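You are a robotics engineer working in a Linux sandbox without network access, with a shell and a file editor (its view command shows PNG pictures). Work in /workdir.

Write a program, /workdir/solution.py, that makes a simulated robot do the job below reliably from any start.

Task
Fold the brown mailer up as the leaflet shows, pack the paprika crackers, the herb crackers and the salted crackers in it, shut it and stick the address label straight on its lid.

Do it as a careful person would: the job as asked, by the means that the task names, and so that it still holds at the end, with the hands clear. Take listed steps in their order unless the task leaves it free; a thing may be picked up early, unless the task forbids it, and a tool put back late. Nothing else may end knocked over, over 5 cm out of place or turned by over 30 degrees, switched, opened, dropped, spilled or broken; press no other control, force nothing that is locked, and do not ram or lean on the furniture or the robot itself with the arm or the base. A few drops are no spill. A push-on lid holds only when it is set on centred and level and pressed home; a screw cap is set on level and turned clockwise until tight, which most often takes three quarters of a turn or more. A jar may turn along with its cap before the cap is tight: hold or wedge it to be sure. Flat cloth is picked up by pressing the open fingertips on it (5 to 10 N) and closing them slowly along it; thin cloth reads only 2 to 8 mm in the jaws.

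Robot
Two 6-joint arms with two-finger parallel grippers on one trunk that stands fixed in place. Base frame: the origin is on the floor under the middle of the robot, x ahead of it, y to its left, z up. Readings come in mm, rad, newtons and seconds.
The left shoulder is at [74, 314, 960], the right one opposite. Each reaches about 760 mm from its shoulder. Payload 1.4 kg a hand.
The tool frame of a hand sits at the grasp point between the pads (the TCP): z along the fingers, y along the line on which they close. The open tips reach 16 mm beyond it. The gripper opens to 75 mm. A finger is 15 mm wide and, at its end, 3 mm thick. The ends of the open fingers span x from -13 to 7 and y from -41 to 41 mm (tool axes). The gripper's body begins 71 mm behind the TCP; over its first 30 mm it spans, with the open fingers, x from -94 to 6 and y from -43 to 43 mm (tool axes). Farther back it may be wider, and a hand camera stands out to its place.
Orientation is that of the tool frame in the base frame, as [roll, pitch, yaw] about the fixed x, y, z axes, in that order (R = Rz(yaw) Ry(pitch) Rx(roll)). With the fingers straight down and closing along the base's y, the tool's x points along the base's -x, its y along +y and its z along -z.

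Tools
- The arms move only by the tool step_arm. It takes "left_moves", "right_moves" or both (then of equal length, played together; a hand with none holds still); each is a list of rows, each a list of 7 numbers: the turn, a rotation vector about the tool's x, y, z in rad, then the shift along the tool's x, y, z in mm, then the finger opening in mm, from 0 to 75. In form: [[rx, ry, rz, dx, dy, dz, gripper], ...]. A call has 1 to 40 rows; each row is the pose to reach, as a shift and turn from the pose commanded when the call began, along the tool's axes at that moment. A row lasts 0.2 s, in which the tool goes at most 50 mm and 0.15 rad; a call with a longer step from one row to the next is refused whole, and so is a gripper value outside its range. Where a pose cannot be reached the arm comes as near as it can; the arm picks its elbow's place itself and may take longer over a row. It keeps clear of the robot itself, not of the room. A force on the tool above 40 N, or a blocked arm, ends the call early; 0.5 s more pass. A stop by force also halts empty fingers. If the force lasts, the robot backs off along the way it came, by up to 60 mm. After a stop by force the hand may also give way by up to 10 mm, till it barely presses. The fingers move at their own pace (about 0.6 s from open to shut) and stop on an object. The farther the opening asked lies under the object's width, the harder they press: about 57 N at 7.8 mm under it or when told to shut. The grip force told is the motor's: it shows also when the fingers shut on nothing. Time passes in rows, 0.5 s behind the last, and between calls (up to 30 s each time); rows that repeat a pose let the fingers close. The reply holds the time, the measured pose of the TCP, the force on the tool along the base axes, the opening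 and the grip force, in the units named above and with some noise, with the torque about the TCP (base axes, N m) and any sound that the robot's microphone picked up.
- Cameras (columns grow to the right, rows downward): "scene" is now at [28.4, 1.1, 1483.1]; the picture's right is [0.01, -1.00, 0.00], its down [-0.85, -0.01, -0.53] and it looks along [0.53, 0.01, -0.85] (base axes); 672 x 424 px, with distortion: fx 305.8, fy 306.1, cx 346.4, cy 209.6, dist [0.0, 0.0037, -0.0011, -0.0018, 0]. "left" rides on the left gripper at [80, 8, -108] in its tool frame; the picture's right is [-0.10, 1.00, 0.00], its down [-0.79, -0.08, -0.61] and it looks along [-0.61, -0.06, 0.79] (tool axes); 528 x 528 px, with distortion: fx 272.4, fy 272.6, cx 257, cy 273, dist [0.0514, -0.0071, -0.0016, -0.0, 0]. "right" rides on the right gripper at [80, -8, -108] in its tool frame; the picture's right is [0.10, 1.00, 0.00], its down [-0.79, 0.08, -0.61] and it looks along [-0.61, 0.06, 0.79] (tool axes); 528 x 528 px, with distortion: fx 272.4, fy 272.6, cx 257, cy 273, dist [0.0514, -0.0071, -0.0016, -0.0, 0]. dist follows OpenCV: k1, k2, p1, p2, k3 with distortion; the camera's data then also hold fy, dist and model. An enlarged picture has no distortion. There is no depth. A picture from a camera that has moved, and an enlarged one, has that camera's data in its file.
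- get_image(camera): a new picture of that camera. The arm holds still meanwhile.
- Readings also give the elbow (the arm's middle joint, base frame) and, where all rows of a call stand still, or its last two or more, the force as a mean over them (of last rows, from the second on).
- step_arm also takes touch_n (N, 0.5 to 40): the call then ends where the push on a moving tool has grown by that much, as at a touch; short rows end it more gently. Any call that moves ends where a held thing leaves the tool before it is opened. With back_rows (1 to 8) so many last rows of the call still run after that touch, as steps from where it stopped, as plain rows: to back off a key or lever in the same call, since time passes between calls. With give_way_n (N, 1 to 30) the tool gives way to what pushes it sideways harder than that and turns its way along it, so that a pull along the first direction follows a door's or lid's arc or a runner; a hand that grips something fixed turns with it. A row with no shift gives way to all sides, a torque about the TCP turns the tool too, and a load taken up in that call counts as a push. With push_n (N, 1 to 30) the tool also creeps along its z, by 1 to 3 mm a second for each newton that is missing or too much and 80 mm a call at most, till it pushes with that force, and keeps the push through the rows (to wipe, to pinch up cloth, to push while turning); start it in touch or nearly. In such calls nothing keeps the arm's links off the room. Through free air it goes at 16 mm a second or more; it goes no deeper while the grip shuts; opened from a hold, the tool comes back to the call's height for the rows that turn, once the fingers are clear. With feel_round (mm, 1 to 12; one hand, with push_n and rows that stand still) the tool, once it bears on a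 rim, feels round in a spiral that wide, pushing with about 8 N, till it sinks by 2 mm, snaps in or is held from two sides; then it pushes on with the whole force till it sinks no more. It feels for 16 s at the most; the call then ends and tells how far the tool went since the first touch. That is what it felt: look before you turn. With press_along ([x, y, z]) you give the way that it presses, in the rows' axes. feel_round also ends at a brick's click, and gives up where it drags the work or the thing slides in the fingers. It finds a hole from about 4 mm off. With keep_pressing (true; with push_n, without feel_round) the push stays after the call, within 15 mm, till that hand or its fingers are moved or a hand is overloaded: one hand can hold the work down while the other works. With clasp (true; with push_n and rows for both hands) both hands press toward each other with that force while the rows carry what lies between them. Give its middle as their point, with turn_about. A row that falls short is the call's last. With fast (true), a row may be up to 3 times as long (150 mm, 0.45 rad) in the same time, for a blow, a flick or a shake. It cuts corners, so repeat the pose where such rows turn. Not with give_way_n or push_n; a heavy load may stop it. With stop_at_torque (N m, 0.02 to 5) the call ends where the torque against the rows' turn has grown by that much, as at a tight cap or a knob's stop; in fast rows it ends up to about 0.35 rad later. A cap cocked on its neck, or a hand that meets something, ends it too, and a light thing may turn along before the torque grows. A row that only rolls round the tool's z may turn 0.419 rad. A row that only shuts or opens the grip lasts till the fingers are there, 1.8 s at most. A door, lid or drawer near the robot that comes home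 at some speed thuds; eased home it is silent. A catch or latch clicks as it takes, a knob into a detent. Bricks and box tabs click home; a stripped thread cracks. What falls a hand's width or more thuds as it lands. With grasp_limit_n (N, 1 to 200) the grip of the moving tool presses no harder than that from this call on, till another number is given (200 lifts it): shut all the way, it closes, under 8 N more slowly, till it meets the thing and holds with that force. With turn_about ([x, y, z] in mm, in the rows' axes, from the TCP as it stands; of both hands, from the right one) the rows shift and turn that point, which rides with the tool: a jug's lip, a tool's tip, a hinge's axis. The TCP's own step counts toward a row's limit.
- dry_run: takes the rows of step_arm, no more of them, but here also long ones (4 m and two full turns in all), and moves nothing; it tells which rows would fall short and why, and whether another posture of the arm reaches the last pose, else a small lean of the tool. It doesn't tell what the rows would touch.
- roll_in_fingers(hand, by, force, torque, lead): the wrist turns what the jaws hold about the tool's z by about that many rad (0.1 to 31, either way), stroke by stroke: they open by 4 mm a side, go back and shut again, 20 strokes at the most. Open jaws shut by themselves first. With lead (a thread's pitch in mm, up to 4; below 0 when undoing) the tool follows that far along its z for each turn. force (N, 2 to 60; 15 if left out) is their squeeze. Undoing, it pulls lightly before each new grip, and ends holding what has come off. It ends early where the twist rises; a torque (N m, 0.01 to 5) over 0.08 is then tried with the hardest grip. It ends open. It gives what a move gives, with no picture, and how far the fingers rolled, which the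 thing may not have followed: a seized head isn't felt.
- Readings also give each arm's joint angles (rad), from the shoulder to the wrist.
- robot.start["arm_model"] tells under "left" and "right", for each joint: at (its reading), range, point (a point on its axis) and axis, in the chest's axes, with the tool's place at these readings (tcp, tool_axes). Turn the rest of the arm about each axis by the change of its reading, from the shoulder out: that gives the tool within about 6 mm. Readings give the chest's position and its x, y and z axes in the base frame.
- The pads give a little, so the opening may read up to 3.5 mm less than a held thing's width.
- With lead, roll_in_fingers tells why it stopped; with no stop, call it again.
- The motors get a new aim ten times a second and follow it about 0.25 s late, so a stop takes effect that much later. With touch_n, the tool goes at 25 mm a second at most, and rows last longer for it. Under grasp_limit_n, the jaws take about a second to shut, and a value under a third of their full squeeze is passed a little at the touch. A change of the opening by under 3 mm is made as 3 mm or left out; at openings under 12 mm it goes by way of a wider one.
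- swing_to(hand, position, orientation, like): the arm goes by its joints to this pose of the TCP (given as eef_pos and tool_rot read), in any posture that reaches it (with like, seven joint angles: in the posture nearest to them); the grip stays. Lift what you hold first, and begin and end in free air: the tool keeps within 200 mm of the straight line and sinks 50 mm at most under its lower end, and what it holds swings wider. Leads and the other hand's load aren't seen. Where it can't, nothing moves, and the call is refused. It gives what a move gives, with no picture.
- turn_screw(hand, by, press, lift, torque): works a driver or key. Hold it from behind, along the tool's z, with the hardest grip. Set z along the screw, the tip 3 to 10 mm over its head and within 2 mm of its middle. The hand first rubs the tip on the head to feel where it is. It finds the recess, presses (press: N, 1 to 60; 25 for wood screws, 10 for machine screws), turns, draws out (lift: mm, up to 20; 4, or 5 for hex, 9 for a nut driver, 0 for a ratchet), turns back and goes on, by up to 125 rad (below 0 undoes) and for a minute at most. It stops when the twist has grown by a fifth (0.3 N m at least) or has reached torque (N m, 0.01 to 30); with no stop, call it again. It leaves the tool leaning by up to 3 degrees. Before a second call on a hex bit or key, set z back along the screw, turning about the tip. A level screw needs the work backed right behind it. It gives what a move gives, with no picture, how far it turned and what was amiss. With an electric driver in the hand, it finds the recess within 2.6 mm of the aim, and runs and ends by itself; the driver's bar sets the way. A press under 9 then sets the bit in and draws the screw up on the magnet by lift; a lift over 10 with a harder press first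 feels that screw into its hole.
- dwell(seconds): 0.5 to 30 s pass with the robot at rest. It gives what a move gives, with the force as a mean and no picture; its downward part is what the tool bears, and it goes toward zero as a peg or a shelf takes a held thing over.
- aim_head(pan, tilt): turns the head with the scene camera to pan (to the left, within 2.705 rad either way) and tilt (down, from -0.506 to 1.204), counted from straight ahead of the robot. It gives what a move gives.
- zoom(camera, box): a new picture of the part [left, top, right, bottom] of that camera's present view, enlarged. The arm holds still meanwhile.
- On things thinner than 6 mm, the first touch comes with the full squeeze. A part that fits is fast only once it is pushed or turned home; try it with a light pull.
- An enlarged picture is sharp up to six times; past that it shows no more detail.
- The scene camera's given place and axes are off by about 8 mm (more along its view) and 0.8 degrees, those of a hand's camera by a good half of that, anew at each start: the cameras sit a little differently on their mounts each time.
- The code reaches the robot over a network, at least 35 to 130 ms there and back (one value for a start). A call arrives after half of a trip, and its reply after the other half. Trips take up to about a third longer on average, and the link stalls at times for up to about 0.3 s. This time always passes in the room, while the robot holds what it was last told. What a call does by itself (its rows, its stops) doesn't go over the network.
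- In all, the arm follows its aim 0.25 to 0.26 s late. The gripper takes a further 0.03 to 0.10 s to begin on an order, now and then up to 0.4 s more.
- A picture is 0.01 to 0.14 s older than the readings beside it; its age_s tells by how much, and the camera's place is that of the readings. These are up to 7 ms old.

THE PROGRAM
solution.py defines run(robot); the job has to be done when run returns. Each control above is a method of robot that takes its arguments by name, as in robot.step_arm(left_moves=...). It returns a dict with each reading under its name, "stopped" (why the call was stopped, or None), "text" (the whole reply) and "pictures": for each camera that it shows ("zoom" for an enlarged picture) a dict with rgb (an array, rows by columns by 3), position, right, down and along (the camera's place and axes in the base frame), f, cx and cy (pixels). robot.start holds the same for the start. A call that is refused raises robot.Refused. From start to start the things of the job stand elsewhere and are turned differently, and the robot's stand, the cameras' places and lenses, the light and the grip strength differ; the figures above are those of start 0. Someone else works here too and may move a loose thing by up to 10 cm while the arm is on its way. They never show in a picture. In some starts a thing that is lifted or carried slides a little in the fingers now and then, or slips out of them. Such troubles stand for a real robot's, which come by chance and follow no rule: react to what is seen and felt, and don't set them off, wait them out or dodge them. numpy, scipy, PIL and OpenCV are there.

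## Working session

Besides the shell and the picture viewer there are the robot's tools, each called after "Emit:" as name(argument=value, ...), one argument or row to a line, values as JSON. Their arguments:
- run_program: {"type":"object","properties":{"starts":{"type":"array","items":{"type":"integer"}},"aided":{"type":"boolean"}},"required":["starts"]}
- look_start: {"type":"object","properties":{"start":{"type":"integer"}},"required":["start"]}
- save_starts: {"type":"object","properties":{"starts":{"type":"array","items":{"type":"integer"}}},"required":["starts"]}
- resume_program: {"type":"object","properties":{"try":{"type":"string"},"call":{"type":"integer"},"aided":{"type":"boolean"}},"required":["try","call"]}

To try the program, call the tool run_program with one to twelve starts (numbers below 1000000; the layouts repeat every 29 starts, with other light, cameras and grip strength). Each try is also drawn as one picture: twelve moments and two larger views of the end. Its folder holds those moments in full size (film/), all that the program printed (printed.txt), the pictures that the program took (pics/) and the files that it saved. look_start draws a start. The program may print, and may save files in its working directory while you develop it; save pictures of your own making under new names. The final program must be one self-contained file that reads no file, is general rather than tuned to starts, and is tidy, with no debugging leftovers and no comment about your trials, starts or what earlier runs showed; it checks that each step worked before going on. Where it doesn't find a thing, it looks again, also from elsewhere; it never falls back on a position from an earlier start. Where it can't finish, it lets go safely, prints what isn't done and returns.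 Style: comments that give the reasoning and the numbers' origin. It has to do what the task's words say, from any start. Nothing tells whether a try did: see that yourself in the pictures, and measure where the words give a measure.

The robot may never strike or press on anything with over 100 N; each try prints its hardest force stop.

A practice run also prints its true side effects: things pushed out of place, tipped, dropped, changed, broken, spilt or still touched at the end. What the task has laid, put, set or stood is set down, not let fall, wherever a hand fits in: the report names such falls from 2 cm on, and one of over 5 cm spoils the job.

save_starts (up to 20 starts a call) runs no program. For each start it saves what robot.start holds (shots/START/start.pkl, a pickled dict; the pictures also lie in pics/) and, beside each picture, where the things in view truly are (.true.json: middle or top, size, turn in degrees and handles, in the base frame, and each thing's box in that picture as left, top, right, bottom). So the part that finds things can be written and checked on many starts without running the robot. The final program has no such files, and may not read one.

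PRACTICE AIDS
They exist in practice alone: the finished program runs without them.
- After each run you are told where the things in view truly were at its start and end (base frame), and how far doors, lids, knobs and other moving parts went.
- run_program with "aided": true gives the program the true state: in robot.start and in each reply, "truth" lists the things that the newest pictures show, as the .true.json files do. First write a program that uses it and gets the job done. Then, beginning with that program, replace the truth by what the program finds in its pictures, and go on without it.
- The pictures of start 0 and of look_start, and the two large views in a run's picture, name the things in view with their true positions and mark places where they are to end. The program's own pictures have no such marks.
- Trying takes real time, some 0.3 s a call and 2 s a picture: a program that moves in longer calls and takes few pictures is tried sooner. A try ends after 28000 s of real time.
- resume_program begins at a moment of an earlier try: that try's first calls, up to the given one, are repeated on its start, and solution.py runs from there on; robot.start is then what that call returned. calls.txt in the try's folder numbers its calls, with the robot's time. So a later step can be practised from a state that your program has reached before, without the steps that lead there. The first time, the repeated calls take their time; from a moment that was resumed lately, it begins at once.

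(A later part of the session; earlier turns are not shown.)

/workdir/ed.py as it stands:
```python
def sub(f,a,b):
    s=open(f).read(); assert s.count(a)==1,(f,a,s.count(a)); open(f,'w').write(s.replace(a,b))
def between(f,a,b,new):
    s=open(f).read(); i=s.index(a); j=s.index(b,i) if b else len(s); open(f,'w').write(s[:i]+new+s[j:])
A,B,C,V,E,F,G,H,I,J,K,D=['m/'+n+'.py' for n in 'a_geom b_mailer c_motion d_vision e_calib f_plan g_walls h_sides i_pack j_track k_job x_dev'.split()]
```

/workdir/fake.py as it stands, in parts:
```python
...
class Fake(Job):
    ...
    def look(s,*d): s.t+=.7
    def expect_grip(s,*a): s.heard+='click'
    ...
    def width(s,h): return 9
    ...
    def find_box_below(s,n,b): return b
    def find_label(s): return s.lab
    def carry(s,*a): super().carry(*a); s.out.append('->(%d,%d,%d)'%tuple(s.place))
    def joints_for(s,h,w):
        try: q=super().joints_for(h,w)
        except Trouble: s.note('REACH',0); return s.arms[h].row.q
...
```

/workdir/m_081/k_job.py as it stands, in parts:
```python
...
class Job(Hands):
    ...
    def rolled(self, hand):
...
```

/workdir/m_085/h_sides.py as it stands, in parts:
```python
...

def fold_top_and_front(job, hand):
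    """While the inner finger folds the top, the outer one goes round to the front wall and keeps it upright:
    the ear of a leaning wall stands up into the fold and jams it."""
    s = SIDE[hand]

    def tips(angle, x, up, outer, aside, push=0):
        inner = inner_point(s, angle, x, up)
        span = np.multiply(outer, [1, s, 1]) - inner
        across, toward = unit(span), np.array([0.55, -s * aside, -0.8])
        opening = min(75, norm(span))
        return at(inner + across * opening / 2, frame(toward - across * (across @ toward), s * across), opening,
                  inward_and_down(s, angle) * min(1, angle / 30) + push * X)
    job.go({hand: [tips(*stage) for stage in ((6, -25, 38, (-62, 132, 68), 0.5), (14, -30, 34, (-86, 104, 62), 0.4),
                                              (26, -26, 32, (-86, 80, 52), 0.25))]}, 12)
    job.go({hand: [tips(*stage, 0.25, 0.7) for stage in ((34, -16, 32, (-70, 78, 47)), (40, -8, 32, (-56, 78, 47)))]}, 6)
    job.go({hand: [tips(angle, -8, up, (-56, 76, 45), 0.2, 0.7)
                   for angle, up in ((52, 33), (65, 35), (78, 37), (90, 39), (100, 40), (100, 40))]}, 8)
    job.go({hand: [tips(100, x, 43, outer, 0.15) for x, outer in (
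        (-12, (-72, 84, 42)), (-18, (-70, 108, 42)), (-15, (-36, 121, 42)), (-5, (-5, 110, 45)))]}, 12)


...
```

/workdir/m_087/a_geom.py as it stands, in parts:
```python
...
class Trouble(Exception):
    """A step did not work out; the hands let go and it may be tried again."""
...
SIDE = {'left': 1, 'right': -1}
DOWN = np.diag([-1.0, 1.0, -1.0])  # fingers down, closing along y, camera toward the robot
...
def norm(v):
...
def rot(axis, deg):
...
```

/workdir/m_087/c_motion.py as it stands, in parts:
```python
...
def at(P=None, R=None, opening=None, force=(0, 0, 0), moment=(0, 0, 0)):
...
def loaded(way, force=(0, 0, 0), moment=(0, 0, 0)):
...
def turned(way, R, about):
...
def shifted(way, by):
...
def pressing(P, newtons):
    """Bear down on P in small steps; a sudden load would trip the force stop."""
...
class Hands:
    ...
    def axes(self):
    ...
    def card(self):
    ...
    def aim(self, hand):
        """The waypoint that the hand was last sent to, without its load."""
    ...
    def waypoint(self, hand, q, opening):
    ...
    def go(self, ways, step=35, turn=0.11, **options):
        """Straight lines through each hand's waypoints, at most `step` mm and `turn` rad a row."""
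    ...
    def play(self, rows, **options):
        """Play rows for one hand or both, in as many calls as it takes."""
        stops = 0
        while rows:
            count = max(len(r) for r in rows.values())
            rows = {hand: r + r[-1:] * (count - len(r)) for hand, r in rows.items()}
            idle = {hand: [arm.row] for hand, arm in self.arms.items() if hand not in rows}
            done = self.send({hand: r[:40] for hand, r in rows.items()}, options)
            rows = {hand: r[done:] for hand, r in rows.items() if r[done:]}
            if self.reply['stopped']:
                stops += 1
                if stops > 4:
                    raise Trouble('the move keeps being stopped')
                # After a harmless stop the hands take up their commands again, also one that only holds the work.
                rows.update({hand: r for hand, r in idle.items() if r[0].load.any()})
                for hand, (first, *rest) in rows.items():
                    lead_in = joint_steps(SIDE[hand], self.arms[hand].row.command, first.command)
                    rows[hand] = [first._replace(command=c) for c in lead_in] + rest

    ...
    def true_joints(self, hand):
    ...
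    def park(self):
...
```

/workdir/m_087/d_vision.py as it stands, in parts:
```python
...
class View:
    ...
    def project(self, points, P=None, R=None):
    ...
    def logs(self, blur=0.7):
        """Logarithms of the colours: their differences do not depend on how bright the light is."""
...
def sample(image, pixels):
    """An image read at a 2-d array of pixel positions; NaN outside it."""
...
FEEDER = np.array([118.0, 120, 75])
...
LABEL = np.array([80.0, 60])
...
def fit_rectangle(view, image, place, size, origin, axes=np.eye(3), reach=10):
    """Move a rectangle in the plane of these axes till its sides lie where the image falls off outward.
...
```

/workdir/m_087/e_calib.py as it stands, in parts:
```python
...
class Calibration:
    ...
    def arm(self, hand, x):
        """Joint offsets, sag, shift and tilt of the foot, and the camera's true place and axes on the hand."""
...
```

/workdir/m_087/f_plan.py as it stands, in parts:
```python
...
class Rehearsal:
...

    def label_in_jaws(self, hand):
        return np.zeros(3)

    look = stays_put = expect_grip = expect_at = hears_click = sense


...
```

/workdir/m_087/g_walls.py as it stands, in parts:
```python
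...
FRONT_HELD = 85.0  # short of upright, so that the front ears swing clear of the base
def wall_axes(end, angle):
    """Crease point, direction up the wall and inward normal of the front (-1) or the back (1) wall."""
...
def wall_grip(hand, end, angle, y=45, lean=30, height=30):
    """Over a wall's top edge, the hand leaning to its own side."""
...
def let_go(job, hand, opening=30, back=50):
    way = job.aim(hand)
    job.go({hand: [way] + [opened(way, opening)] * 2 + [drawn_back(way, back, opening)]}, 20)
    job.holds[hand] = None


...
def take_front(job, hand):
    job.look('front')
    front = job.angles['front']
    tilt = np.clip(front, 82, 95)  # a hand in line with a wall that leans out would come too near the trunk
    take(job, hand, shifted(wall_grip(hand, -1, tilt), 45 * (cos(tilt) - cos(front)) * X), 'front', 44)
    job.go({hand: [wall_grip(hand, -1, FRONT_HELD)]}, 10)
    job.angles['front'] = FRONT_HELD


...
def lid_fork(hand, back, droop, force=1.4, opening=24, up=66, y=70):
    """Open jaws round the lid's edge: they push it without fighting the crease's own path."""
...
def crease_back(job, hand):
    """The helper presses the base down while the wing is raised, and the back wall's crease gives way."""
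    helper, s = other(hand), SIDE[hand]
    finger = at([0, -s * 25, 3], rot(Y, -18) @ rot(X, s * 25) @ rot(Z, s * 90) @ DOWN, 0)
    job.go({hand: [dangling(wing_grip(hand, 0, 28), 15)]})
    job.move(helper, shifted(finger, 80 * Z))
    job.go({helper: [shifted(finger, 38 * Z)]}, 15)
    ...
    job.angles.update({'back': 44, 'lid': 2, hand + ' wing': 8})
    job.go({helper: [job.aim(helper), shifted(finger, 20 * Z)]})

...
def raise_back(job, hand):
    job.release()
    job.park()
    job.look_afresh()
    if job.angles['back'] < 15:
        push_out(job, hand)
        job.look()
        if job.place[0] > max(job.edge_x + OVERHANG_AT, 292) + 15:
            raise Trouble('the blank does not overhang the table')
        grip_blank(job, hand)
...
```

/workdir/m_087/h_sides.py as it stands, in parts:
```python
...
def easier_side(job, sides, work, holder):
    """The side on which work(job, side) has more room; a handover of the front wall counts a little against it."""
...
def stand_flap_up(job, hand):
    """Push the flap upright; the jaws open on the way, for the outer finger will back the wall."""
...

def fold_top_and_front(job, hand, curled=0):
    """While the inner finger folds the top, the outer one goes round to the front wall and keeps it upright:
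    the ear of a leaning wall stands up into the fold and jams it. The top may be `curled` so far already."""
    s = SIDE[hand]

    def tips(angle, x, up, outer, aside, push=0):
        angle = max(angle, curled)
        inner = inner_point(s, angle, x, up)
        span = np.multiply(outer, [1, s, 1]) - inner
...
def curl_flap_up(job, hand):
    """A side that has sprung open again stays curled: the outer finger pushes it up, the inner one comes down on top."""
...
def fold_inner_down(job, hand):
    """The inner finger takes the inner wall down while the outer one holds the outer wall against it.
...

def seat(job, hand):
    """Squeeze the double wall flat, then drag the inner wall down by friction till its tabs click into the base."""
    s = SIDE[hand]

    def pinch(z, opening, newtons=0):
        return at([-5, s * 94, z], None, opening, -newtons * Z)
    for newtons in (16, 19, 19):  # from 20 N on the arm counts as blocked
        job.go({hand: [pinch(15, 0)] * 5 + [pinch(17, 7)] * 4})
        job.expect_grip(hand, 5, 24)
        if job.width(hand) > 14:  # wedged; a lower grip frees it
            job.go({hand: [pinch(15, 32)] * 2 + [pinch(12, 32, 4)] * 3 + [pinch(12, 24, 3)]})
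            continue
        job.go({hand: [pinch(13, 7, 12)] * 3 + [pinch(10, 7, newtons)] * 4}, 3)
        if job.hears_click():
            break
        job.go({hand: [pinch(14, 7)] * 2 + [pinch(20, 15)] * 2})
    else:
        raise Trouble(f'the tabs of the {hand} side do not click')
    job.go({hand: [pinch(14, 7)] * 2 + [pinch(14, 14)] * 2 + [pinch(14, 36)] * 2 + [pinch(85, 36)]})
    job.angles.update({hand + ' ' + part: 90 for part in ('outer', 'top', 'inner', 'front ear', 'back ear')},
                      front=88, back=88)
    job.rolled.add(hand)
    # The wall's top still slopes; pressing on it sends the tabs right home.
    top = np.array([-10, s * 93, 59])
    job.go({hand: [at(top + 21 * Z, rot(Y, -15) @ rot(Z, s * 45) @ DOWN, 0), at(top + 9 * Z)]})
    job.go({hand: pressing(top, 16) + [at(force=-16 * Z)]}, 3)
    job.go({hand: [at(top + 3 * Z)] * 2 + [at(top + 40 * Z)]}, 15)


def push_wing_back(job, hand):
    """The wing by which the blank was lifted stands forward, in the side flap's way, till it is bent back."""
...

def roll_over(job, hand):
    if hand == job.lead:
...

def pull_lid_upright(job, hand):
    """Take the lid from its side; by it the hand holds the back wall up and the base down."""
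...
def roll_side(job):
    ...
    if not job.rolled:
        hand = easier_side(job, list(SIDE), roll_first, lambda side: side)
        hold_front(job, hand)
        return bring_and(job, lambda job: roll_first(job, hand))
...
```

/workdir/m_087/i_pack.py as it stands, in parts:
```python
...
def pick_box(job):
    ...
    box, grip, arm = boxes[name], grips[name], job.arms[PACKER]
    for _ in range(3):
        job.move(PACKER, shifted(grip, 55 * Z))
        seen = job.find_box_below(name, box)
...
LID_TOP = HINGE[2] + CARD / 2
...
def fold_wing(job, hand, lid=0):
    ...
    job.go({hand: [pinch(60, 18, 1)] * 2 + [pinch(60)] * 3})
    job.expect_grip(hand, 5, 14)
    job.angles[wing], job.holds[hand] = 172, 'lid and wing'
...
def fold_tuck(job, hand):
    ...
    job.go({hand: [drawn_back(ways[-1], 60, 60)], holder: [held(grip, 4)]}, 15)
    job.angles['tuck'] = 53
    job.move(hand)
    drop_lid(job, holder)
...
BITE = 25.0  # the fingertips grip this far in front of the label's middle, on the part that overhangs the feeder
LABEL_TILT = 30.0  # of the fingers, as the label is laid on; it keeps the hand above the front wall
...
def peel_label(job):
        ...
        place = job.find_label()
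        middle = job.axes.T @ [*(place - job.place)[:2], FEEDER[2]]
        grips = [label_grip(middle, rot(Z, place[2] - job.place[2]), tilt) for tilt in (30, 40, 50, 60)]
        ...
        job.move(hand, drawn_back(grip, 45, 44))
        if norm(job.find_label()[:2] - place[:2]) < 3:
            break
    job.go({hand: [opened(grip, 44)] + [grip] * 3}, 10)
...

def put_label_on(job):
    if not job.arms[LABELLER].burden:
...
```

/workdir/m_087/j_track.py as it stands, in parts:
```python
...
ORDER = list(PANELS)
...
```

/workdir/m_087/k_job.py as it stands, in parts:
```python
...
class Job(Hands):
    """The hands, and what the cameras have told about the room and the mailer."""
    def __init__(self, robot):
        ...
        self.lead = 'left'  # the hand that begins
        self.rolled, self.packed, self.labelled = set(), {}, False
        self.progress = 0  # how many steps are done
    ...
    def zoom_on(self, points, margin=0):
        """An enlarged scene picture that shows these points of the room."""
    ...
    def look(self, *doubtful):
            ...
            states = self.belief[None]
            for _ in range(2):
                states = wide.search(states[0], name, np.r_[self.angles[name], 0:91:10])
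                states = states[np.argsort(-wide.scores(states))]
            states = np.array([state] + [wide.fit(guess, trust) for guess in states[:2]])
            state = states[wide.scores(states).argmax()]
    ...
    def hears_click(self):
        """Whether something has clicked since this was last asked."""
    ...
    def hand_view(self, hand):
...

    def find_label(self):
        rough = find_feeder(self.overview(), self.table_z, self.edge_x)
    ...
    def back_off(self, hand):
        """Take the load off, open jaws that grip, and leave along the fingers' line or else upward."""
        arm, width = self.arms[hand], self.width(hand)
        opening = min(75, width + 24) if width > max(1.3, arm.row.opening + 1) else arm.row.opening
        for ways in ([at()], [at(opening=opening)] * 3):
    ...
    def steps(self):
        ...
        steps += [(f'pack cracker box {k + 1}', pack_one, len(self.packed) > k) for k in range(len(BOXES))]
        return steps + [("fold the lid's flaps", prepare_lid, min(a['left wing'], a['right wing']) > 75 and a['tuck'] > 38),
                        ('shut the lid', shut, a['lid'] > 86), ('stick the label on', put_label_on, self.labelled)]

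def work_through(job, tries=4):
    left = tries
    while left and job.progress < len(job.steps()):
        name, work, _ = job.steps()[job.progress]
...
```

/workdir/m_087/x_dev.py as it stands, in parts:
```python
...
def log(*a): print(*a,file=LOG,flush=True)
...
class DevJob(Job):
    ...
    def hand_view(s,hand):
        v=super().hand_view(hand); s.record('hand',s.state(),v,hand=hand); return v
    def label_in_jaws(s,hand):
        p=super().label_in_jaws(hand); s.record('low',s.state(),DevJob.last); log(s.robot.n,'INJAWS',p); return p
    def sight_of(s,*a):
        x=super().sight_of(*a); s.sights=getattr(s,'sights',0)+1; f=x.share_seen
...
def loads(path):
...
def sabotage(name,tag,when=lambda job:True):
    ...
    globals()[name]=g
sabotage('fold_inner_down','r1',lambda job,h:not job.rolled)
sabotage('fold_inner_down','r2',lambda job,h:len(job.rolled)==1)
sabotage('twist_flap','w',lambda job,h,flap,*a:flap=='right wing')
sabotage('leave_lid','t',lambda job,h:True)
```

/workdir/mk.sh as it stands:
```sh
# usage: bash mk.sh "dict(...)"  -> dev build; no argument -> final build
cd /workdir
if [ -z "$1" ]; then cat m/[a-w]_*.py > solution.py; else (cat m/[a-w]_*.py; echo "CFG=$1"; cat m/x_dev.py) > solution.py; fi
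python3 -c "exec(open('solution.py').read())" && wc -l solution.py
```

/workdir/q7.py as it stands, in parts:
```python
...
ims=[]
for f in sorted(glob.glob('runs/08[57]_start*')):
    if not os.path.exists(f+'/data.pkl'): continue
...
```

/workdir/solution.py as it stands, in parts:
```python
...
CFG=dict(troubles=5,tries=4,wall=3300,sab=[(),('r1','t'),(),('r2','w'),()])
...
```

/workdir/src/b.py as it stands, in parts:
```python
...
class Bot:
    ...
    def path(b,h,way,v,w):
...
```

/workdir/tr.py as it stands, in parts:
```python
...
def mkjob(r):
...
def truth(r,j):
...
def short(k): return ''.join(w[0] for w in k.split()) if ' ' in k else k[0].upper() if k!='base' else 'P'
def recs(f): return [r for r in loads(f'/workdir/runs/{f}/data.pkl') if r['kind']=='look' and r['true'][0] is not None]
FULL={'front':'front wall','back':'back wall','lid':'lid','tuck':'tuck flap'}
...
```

View /workdir/pics/a.png

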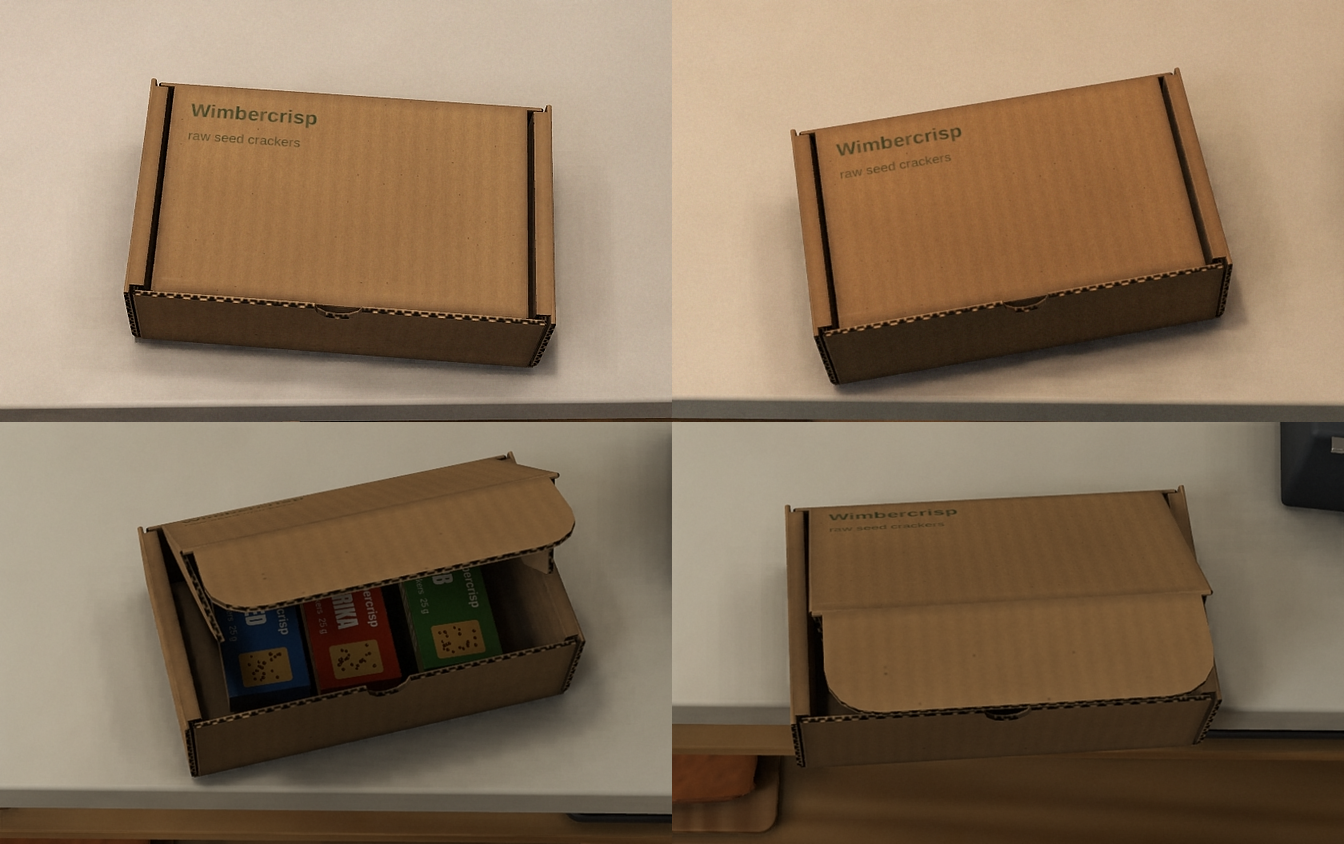

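```bash
cd /workdir && cat > q8.py <<'E'
exec(open('tr.py').read())
ims=[]
for f in sorted(glob.glob('runs/08[57]_start*')):
    if not os.path.exists(f+'/data.pkl'): continue
    for r in loads(f+'/data.pkl'):
        if r['kind']=='look' and ('shut' in r['where'] or r['where'].startswith('put_label')):
            j,v=mkjob(r); t=truth(r,j); j.place=r['got'][0]
            L=v.logs().mean(-1); o=[]
            for s in (1,-1):
                ys=np.arange(76,102,0.5); xs=np.arange(-45,46,5)
                P=np.stack(np.broadcast_arrays(xs[:,None],s*ys[None],LID_TOP),-1)@j.axes.T+j.origin
                B=sample(L,v.project(P))
                lid=B[:,ys<83].min(1); sl=B[:,(ys>85)&(ys<94)]; depth=lid-sl.min(1); pos=ys[(ys>85)&(ys<94)][sl.argmin(1)]
                o.append('depth %.2f/%.2f/%.2f pos %.1f..%.1f'%(*np.percentile(depth,[0,20,50]),pos.min(),pos.max()))
            print(f[5:],r['n'],r['where'][:6],'true',t[3+ORDER.index('lid')].round(),t[3+ORDER.index('tuck')].round(),j.place,*o)
E
python3 q8.py
```

```text
085_start30 329 shut/r true 91.0 88.0 [361.3 -39.1  -4.7] depth 1.82/2.17/2.32 pos 88.5..89.0 depth 1.49/1.58/1.65 pos 88.5..90.5
085_start30 330 put_la true 91.0 88.0 [361.8 -39.2  -4.7] depth 1.93/2.23/2.37 pos 88.5..89.0 depth 1.42/1.51/1.53 pos 88.5..90.5
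085_start30 362 put_la true 91.0 88.0 [360.8 -34.5  -4.6] depth 1.87/2.20/2.30 pos 88.5..89.0 depth 1.50/1.56/1.60 pos 88.5..90.0
085_start30 372 put_la true 91.0 88.0 [360.5 -34.4  -4.6] depth 1.78/2.22/2.25 pos 88.5..89.0 depth 1.57/1.58/1.62 pos 88.5..89.5
085_start37 337 shut/r true 91.0 88.0 [408.4 -34.5  -0.5] depth 1.78/2.12/2.19 pos 89.0..89.0 depth 1.38/1.43/1.46 pos 88.0..90.0
085_start37 338 put_la true 91.0 88.0 [409.2 -34.6  -0.4] depth 1.83/2.15/2.24 pos 89.0..89.5 depth 1.37/1.43/1.47 pos 88.0..89.5
085_start37 370 put_la true 91.0 88.0 [409.  -34.6  -0.6] depth 1.71/2.11/2.20 pos 89.0..89.0 depth 1.41/1.44/1.48 pos 88.0..89.5
085_start38 340 shut/r true 91.0 88.0 [431.1 -30.6   6.5] depth 2.01/2.08/2.26 pos 89.0..89.5 depth 1.20/1.28/1.29 pos 87.5..90.0
085_start38 341 put_la true 91.0 88.0 [431.7 -30.6   6.5] depth 1.94/2.15/2.28 pos 89.0..89.5 depth 1.24/1.27/1.30 pos 87.5..89.5
085_start38 373 put_la true 91.0 88.0 [430.4 -31.    6.3] depth 1.96/2.13/2.25 pos 89.0..89.5 depth 1.23/1.26/1.28 pos 87.5..89.5
085_start39 332 shut/r true 91.0 88.0 [434.1  -0.1   5.2] depth 2.19/2.35/2.45 pos 88.5..89.0 depth 1.42/1.48/1.52 pos 88.0..88.5
085_start39 333 put_la true 91.0 88.0 [434.3  -0.2   5.2] depth 1.89/2.29/2.49 pos 88.5..89.0 depth 1.42/1.48/1.52 pos 88.0..88.5
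085_start39 365 put_la true 91.0 88.0 [434.2   0.4   5. ] depth 2.19/2.36/2.45 pos 89.0..89.0 depth 1.46/1.49/1.52 pos 88.0..88.5
085_start40 340 shut/r true 91.0 88.0 [419.6   5.7   5.8] depth 1.60/2.15/2.21 pos 89.0..89.5 depth 1.23/1.31/1.40 pos 88.0..90.0
085_start40 341 put_la true 91.0 88.0 [420.4   5.8   5.8] depth 1.79/2.05/2.15 pos 89.0..89.5 depth 1.25/1.36/1.40 pos 88.0..90.0
085_start40 373 put_la true 91.0 88.0 [419.9   6.1   5.5] depth 1.74/2.06/2.15 pos 89.0..89.5 depth 1.29/1.34/1.43 pos 88.0..90.0
085_start41 339 shut/r true 92.0 88.0 [437.6  39.5  12.6] depth 1.68/2.19/2.34 pos 89.0..89.5 depth 1.32/1.37/1.41 pos 88.0..90.0
085_start41 340 put_la true 92.0 88.0 [438.   39.4  12.6] depth 1.93/2.17/2.31 pos 89.0..89.5 depth 1.28/1.37/1.42 pos 88.0..88.5
085_start41 372 put_la true 91.0 88.0 [437.4  38.7  12.4] depth 1.62/2.20/2.35 pos 89.0..90.0 depth 1.31/1.35/1.43 pos 88.0..88.5
087_start59 333 shut/r true 91.0 88.0 [410.6   5.    5.3] depth 1.68/2.19/2.31 pos 88.5..89.0 depth 1.32/1.45/1.51 pos 88.5..89.0
087_start59 334 put_la true 91.0 88.0 [411.4   4.9   5.3] depth 1.93/2.23/2.30 pos 88.5..89.0 depth 1.39/1.42/1.49 pos 88.0..89.0
087_start59 348 put_la true 91.0 88.0 [412.2   5.    5.4] depth 1.91/2.25/2.36 pos 88.5..89.0 depth 1.40/1.43/1.52 pos 88.0..90.0
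087_start59 362 put_la true 91.0 88.0 [412.4   4.9   5.4] depth 1.83/2.24/2.37 pos 88.5..89.5 depth 1.36/1.43/1.50 pos 88.0..90.0
087_start59 376 put_la true 91.0 88.0 [412.3   4.8   5.4] depth 1.75/2.27/2.36 pos 89.0..89.5 depth 1.36/1.43/1.52 pos 88.0..88.5
087_start60 338 shut/r true 91.0 88.0 [406.5  37.3  11.1] depth 1.82/2.16/2.25 pos 89.0..89.5 depth 1.32/1.40/1.44 pos 88.5..89.0
087_start60 339 put_la true 91.0 88.0 [406.8  37.3  11.1] depth 1.72/2.15/2.26 pos 89.0..89.5 depth 1.29/1.36/1.38 pos 88.5..89.0
087_start60 370 put_la true 91.0 88.0 [406.6  37.3  10.8] depth 1.85/2.20/2.26 pos 89.0..89.5 depth 1.29/1.41/1.45 pos 88.5..89.0
087_start64 389 shut/r true 50.0 27.0 [421.4 -29.2  14.5] depth -0.13/0.11/0.63 pos 87.0..90.0 depth -1.36/-0.73/-0.03 pos 85.5..92.0
087_start64 406 shut/r true 53.0 27.0 [364.7 -44.    4.1] depth 0.82/1.54/2.08 pos 86.0..90.5 depth -0.03/-0.01/0.00 pos 85.5..93.5
087_start64 407 put_la true 53.0 27.0 [364.7 -43.9   4.1] depth 0.79/1.69/2.10 pos 85.5..90.5 depth -0.02/-0.01/0.00 pos 85.5..93.5
087_start64 442 put_la true 71.0 27.0 [364.7 -43.9   4.1] depth nan/nan/nan pos 85.5..85.5 depth nan/nan/nan pos 85.5..85.5
087_start64 455 put_la true 71.0 27.0 [364.7 -43.9   4.1] depth nan/nan/nan pos 85.5..85.5 depth nan/nan/nan pos 85.5..85.5
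087_start65 336 shut/r true 91.0 88.0 [384.5 -27.6  -1.1] depth 1.76/2.00/2.13 pos 88.5..89.0 depth 1.53/1.61/1.64 pos 87.5..88.5
087_start65 337 put_la true 91.0 88.0 [384.8 -27.8  -1.1] depth 1.53/2.14/2.21 pos 89.0..89.0 depth 1.57/1.61/1.66 pos 87.5..88.0
087_start65 351 put_la true 91.0 88.0 [385.2 -28.   -1.1] depth 1.63/2.11/2.19 pos 89.0..89.5 depth 1.58/1.62/1.66 pos 87.5..88.0
087_start65 365 put_la true 91.0 88.0 [385.3 -28.2  -1.1] depth 1.51/2.07/2.17 pos 89.0..89.5 depth 1.55/1.60/1.62 pos 87.0..88.0
087_start65 379 put_la true 91.0 88.0 [385.3 -28.2  -1.1] depth 1.50/2.06/2.18 pos 89.0..89.5 depth 1.55/1.58/1.63 pos 87.0..88.0
087_start67 422 shut/r true 91.0 88.0 [404.   15.1   3.3] depth 1.49/2.15/2.30 pos 88.5..89.5 depth 1.31/1.40/1.49 pos 88.5..89.0
087_start67 423 put_la true 91.0 88.0 [404.2  15.1   3.3] depth 1.48/2.03/2.21 pos 88.5..89.5 depth 1.31/1.36/1.45 pos 88.5..90.0
087_start67 454 put_la true 91.0 88.0 [403.3  15.    2.9] depth 1.70/2.02/2.18 pos 88.5..89.5 depth 1.24/1.36/1.42 pos 88.5..90.0
087_start68 351 shut/r true 91.0 88.0 [434.7  10.7   6.4] depth 1.97/2.25/2.39 pos 88.5..89.0 depth 1.36/1.44/1.47 pos 88.0..89.5
087_start68 352 put_la true 91.0 88.0 [435.3  10.7   6.4] depth 2.00/2.31/2.42 pos 89.0..89.0 depth 1.41/1.45/1.47 pos 88.0..89.0
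087_start68 366 put_la true 91.0 88.0 [436.   10.7   6.4] depth 1.86/2.27/2.41 pos 89.0..89.5 depth 1.41/1.44/1.47 pos 88.0..88.5
087_start68 380 put_la true 91.0 88.0 [436.   10.6   6.4] depth 1.85/2.26/2.38 pos 89.0..89.5 depth 1.38/1.43/1.49 pos 88.0..88.5
087_start68 394 put_la true 91.0 88.0 [436.1  10.6   6.4] depth 1.78/2.29/2.36 pos 89.0..89.5 depth 1.41/1.44/1.47 pos 88.0..88.5
087_start69 333 shut/r true 91.0 88.0 [414.8   7.    4.8] depth 1.75/2.17/2.25 pos 88.5..89.5 depth 1.38/1.42/1.47 pos 88.0..90.5
087_start69 334 put_la true 91.0 88.0 [415.3   7.    4.8] depth 1.70/2.20/2.32 pos 88.5..89.0 depth 1.42/1.46/1.50 pos 88.0..90.5
087_start69 348 put_la true 91.0 88.0 [415.8   7.    4.8] depth 1.74/2.15/2.28 pos 89.0..89.5 depth 1.40/1.46/1.51 pos 88.0..90.5
087_start69 362 put_la true 91.0 88.0 [415.8   6.9   4.8] depth 1.71/2.12/2.24 pos 89.0..89.5 depth 1.42/1.48/1.50 pos 88.0..90.0
087_start69 376 put_la true 91.0 88.0 [415.9   6.9   4.8] depth 1.59/2.14/2.28 pos 89.0..89.5 depth 1.45/1.47/1.52 pos 88.0..90.5
087_start72 335 shut/r true 91.0 88.0 [422.7  -0.1   7.1] depth 1.85/2.24/2.31 pos 89.0..89.5 depth 1.35/1.41/1.46 pos 88.5..90.0
087_start72 336 put_la true 91.0 88.0 [423.3  -0.1   7.1] depth 1.84/2.22/2.32 pos 89.0..89.5 depth 1.34/1.41/1.44 pos 88.5..90.0
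087_start72 367 put_la true 91.0 88.0 [423.    0.3   6.6] depth 1.82/2.21/2.26 pos 89.0..89.5 depth 1.34/1.42/1.46 pos 88.5..89.0
```

```bash
cd /workdir && python3 - <<'E'
from ed import *
# 1
between(G,"    job.holds[hand] = None\n    job.go({hand: [lid_fork(hand, 36","    job.go({helper: [job.aim(helper), shifted(finger, 20",
'''    grip = job.aim(hand)
    job.go({hand: [loaded(turned(grip, rot(Y, 33 - back), wall_axes(1, 0)[0]), f * wall_axes(1, back)[2], -0.08 * f * Y)
                   for back, f in ((50, 1.5), (70, 1.5), (92, 1.5), (65, 0.5), (44, 0))]})
    # Only where the wall stays up by itself may the jaws open, or the lid would drop out of them.
    job.go({hand: [lid_fork(hand, 40, 22, 0, y=88), lid_fork(hand, 40, 18, 0)]}, 12)
    job.holds[hand] = None
    job.angles.update({'back': 44, 'lid': 2, hand + ' wing': 12})
''')
# 4
sub(G,"""    job.go({hand: [wall_grip(hand, -1, FRONT_HELD)]}, 10)
    job.angles['front'] = FRONT_HELD
""","""    job.angles['front'] = 89 if job.rolled else FRONT_HELD  # a rolled side has fixed it
    job.go({hand: [wall_grip(hand, -1, job.angles['front'])]}, 10)
""")
sub(I,"job.expect_grip(hand, 5, 14)","job.expect_grip(hand, 4, 14)")
# 2
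between(I,"    for _ in range(3):\n        place = job.find_label()","        middle = job.axes.T @ [*(place",'''    for _ in range(2):
        job.park()
        place = job.find_label()
''')
sub(I,"        if norm(job.find_label()[:2] - place[:2]) < 3:\n","        if job.label_ahead(hand, place):\n")
sub(K,'''    def label_in_jaws(self, hand):
        """How far the label sits from where the jaws took it: along, across, and turned."""
        way, axes = self.waypoint(hand, self.true_joints(hand), 0), self.axes @ rot(Y, LABEL_TILT + 1)  # it droops a little
        middle = self.origin + self.axes @ way.P + BITE * axes[:, 0]
''','''    def label_ahead(self, hand, place):
        """Whether the hand's own camera sees the label at this place; from the head, the hand hides it."""
        view = self.hand_view(hand)
        seen, share = fit_rectangle(view, view.logs().mean(-1), place, LABEL, (self.table_z + FEEDER[2]) * Z)
        return share > 0.4 and norm(seen[:2] - place[:2]) < 6

    def label_in_jaws(self, hand):
        """How far the label sits from where the jaws took it: along, across, and turned."""
        way, axes = self.waypoint(hand, self.true_joints(hand), 0), self.axes @ rot(Y, LABEL_TILT + 1)
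        middle = self.origin + self.axes @ way.P + (BITE - 8) * axes[:, 0]  # it droops, and so looks 8 mm nearer
''')
# 5,6
sub(I,"    job.angles['tuck'] = 53\n","    job.angles['tuck'], job.tucked = 53, True\n")
sub(K,"self.rolled, self.packed, self.labelled = set(), {}, False","self.rolled, self.packed = set(), {}\n        self.tucked = self.closed = self.labelled = False")
between(K,'''        return steps + [("fold the lid's flaps"''',"\n\ndef work_through",'''        flaps = self.tucked and a['tuck'] > 38 and min(a['left wing'], a['right wing']) > 75
        return steps + [("fold the lid's flaps", prepare_lid, flaps), ('shut the lid', shut, self.closed),
                        ('stick the label on', put_label_on, self.labelled)]
''')
sub(K,"    def find_label(self):",'''    def slits_show(self):
        """From the head, a half-open lid has nearly the outline of a shut one. But only beside a shut one
        a slit runs all along either side wall; it is under a third as bright as the lid."""
        view = self.zoom_on(self.card() @ self.axes.T + self.origin, 35)
        x, y = np.mgrid[-45:46:5, 76:94:0.5]
        points = np.stack([np.dstack([x, s * y, np.full_like(x, LID_TOP)]) for s in SIDE.values()])
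        light = np.stack([sample(view.logs().mean(-1), view.project(side @ self.axes.T + self.origin)) for side in points])
        darker = light[..., y[0] < 83].min(-1) - light[..., y[0] > 85].min(-1)
        return np.percentile(darker, 20, axis=1).min() > 0.5

    def find_label(self):''')
sub(I,"""    job.park()
    job.look('lid')
""","""    job.park()
    job.look('lid')
    job.closed = job.angles['lid'] > 86 and job.slits_show()
    if not job.closed:
        job.angles.update(lid=52, tuck=53)  # as both spring back if the flap has missed its slot
        job.look('lid', 'tuck')
""")
# 7
sub(H,'''def fold_top_and_front(job, hand, curled=0):
    """While the inner finger folds the top, the outer one goes round to the front wall and keeps it upright:
    the ear of a leaning wall stands up into the fold and jams it. The top may be `curled` so far already."""
''','''def fold_top_and_front(job, hand):
    """While the inner finger folds the top, the outer one goes round to the front wall and keeps it upright:
    the ear of a leaning wall stands up into the fold and jams it."""
''')
sub(H,"        angle = max(angle, curled)\n","")
between(H,"def seat(job, hand):","def push_wing_back",'''def seat(job, hand):
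    """Squeeze the double wall flat, then drag the inner wall down by friction till its tabs click into the base."""
    def pinch(z, opening, newtons=0):
        return at([-5, SIDE[hand] * 94, z], None, opening, -newtons * Z)
    try:
        for newtons in (16, 19, 19):  # from 20 N on the arm counts as blocked
            job.go({hand: [pinch(15, 0)] * 5 + [pinch(17, 7)] * 4})
            job.expect_grip(hand, 5, 24)
            if job.width(hand) > 14:  # wedged; a lower grip frees it
                job.go({hand: [pinch(15, 32)] * 2 + [pinch(12, 32, 4)] * 3 + [pinch(12, 24, 3)]})
                continue
            job.go({hand: [pinch(13, 7, 12)] * 3 + [pinch(10, 7, newtons)] * 4}, 3)
            if job.hears_click():
                return
            job.go({hand: [pinch(14, 7)] * 2 + [pinch(20, 15)] * 2})
        raise Trouble(f'the tabs of the {hand} side do not click')
    finally:  # on any other way out, a wall that springs open would hook the fingers
        job.go({hand: [pinch(14, 7)] * 2 + [pinch(14, 14)] * 2 + [pinch(14, 36)] * 2 + [pinch(85, 36)]})


def press_top(job, hand):
    """The wall's top still slopes; pressing on it sends the tabs right home. It is 7 mm wide, so press at two places."""
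    s = SIDE[hand]
    job.go({hand: [at([-10, s * 93, 80], rot(Y, -15) @ rot(Z, s * 45) @ DOWN, 0)]})
    for top in np.array([[-10, s * 93.5, 59], [-10, s * 90.5, 59]]):
        job.go({hand: [at(top + 9 * Z)] + pressing(top, 16) + [at(force=-16 * Z), at(top + 3 * Z), at(top + 9 * Z)]}, 4)
    job.go({hand: [shifted(job.aim(hand), 30 * Z)]}, 15)


''')
between(H,"def roll_over(job, hand):","def pull_lid_upright",'''def curled(job, hand):
    return job.angles[hand + ' top'] + job.angles[hand + ' inner'] > 50


def roll_over(job, hand):
    if hand == job.lead:
        push_wing_back(job, hand)
    if curled(job, hand):
        curl_flap_up(job, hand)
    else:
        stand_flap_up(job, hand)
        (fold_top if job.rolled else fold_top_and_front)(job, hand)
    job.hears_click()
    job.angles.update({hand + ' outer': 50, hand + ' top': 38, hand + ' inner': 63})  # as it springs open if let go
    fold_inner_down(job, hand)
    seat(job, hand)
    job.angles.update({hand + ' ' + part: 90 for part in ('outer', 'top', 'inner', 'front ear', 'back ear')},
                      front=88, back=88)
    job.rolled.add(hand)
    press_top(job, hand)


''')
sub(H,"        hand = easier_side(job, list(SIDE), roll_first, lambda side: side)\n","        flat = [side for side in SIDE if not curled(job, side)]  # on a curled side no finger is free for the front wall\n        hand = easier_side(job, flat or list(SIDE), roll_first, lambda side: side)\n")
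sub(K,"opening = min(75, width + 24) if width > max(1.3, arm.row.opening + 1) else arm.row.opening","opening = min(75, width + 24) if width > 1.3 else arm.row.opening")
sub(K,'"""Take the load off, open jaws that grip, and','"""Take the load off, open jaws that may have something between them, and')
# 9
sub(C,"""            rows = {hand: r[done:] for hand, r in rows.items() if r[done:]}
            if self.reply['stopped']:
                stops += 1
                if stops > 4:
""","""            stops += bool(self.reply['stopped'])
            if self.reply['stopped'] and stops == 1:  # a last row that was cut short gets one more chance
                done = min(done, count - 1)
            rows = {hand: r[done:] for hand, r in rows.items() if r[done:]}
            if self.reply['stopped']:
                if stops > 4:
""")
# dev
sub(D,"""sabotage('fold_inner_down','r1',lambda job,h:not job.rolled)
sabotage('fold_inner_down','r2',lambda job,h:len(job.rolled)==1)
""","""def _sab_grip(job,hand,low=1.3,high=4.5):
    tag='r%d'%(len(job.rolled)+1)
    if (low,high)==(5,24) and CFG.get('sab') and tag not in job.__dict__.setdefault('sabbed',[]) and tag in CFG['sab'][int(abs(job.robot.start['left_eef_pos'][0])*10)%len(CFG['sab'])]:
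        job.sabbed.append(tag); log('SABOTAGE',tag); raise Trouble('sabotage '+tag)
    Job.expect_grip(job,hand,low,high)
DevJob.expect_grip=_sab_grip
""")
sub(D,"    def sight_of(s,*a):","""    def label_ahead(s,hand,place):
        x=super().label_ahead(hand,place); v=DevJob.hv; seen,share=fit_rectangle(v,v.logs().mean(-1),place,LABEL,(s.table_z+FEEDER[2])*Z); log(s.robot.n,'AHEAD',x,seen-place,'%.2f'%share); return x
    def slits_show(s):
        x=super().slits_show(); log(s.robot.n,'SLITS',x); return x
    def sight_of(s,*a):""")
sub(D,"v=super().hand_view(hand); s.record","v=DevJob.hv=super().hand_view(hand); s.record")
sub('fake.py',"    def find_label(s): return s.lab\n","    def find_label(s): return s.lab\n    def label_ahead(s,*a): return True\n    def slits_show(s): return True\n")
E
bash mk.sh && (python3 -u fake.py 0 2 4 6 8 10 12 14 > f1.txt 2>&1 & python3 -u fake.py 1 3 5 7 9 11 13 > f2.txt 2>&1; wait; cat f1.txt f2.txt | cut -c1-220 | grep -E "==|raise back|roll|total|Error|rror" )
```

```text
2623 solution.py
== layout 0 (451, -2, 13) edge 335 label (492, -350, -90)
  raise back wall  58s+ 2 ->(450,-6,-20)
  roll side wall 1  55s+ 4 [156 r:feeder=5@18] ->(450,-76,-20)
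  total 568 s + cpu 33
== layout 2 (477, 116, 8) edge 335 label (420, -218, -96)
  raise back wall  59s+ 2 ->(430,116,-15) limit@push_out=-7
  roll side wall 1  57s+ 4 [127 l:j3=0.18@4/53 r:feeder=9@19] ->(420,126,-10)
  roll side wall 2  51s+ 3 ->(420,186,-5)
  total 575 s + cpu 37
== layout 4 (426, 41, -11) edge 285 label (426, -313, -87)
  raise back wall  58s+ 2 ->(400,71,-15)
  roll side wall 1  56s+ 4 ->(430,91,-10)
  total 555 s + cpu 37
== layout 6 (477, 101, 15) edge 335 label (455, -264, -96)
  raise back wall  59s+ 1 ->(430,81,-15) limit@push_out=-11
  roll side wall 1  55s+ 3 ->(430,81,-20)
  roll side wall 2  51s+ 3 ->(430,131,-10)
  total 571 s + cpu 29
== layout 8 (393, -52, 4) edge 235 label (392, -450, -90)
  raise back wall  58s+ 2 ->(420,-82,25)
  roll side wall 1  62s+ 6 ->(340,-42,-25)
  roll side wall 2  45s+ 2 ->(420,-42,-20)
  total 579 s + cpu 40
== layout 10 (350, -6, 4) edge 235 label (378, -371, -82)
  raise back wall  58s+ 2 [207 l:j3=0.18@9/29 card:leaflet=9] ->(400,-36,35) GUARD@overfold_back=11
  roll side wall 1  61s+ 6 ->(450,4,-15)
  roll side wall 2  45s+ 2 ->(450,24,-15)
  total 575 s + cpu 38
== layout 12 (426, 37, 7) edge 285 label (386, -326, -77)
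  raise back wall  59s+ 1 ->(430,36,-15)
  roll side wall 1  55s+ 4 ->(390,126,-10)
  roll side wall 2  50s+ 3 ->(400,126,-10)
  total 584 s + cpu 33
== layout 14 (468, 118, 5) edge 335 label (422, -237, -91)
  raise back wall  58s+ 1 ->(430,108,-15) limit@push_out=-3
  roll side wall 1  57s+ 3 [77 r:feeder=11@19] ->(420,148,-10)
  roll side wall 2  50s+ 2 ->(440,168,-10)
  total 581 s + cpu 31
== layout 1 (408, -48, -3) edge 285 label (424, -404, -94)
  raise back wall  58s+ 2 ->(430,-18,25)
  roll side wall 1  57s+ 6 ->(420,-8,15)
  total 567 s + cpu 41
== layout 3 (434, -57, 4) edge 285 label (426, -414, -91)
  raise back wall  59s+ 2 ->(420,-47,30)
  roll side wall 1  56s+ 6 ->(410,-17,15)
  roll side wall 2  50s+ 3 ->(430,-37,15)
  total 570 s + cpu 42
== layout 5 (450, -120, 0) edge 285 label (442, -450, -90)
  raise back wall  60s+ 1 [210 r:j3=0.05@28/29] ->(440,-124,30)
  roll side wall 1  74s+ 6 [331 r:j2=0.17@24/49 r:feeder=-1@15] ->(360,-224,-10) ->(400,-154,-30)
  roll side wall 2  45s+ 1 ->(460,-154,-30)
  total 585 s + cpu 35
== layout 7 (409, -101, 22) edge 285 label (401, -464, -95)
  raise back wall  58s+ 2 ->(410,-51,15)
  roll side wall 1  55s+ 4 ->(390,-41,10)
  total 586 s + cpu 34
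== layout 9 (451, 20, -8) edge 335 label (443, -384, -73)
  raise back wall  57s+ 1 ->(450,10,-20)
  roll side wall 1  57s+ 3 ->(430,20,-10)
  total 557 s + cpu 30
== layout 11 (387, -7, 13) edge 285 label (411, -412, -89)
  raise back wall  57s+ 2 ->(420,-57,30)
  total 570 s + cpu 34
== layout 13 (455, -81, -6) edge 335 label (481, -458, -88)
  raise back wall  59s+ 2 [61 r:feeder=11@18] ->(430,-71,25)
  roll side wall 1  57s+ 3 ->(430,-61,10)
  total 580 s + cpu 30
```

```bash
cd /workdir && ls cache | wc -l; for d in runs/087_start*; do [ -f $d/key.txt ] && cp $d/survey.pkl $(cat $d/key.txt); done; ls cache | wc -l; bash mk.sh "dict(troubles=1,tries=4,wall=3300,cache=True,until='raise the front wall')"
```

```text
8
20
2788 solution.py
```

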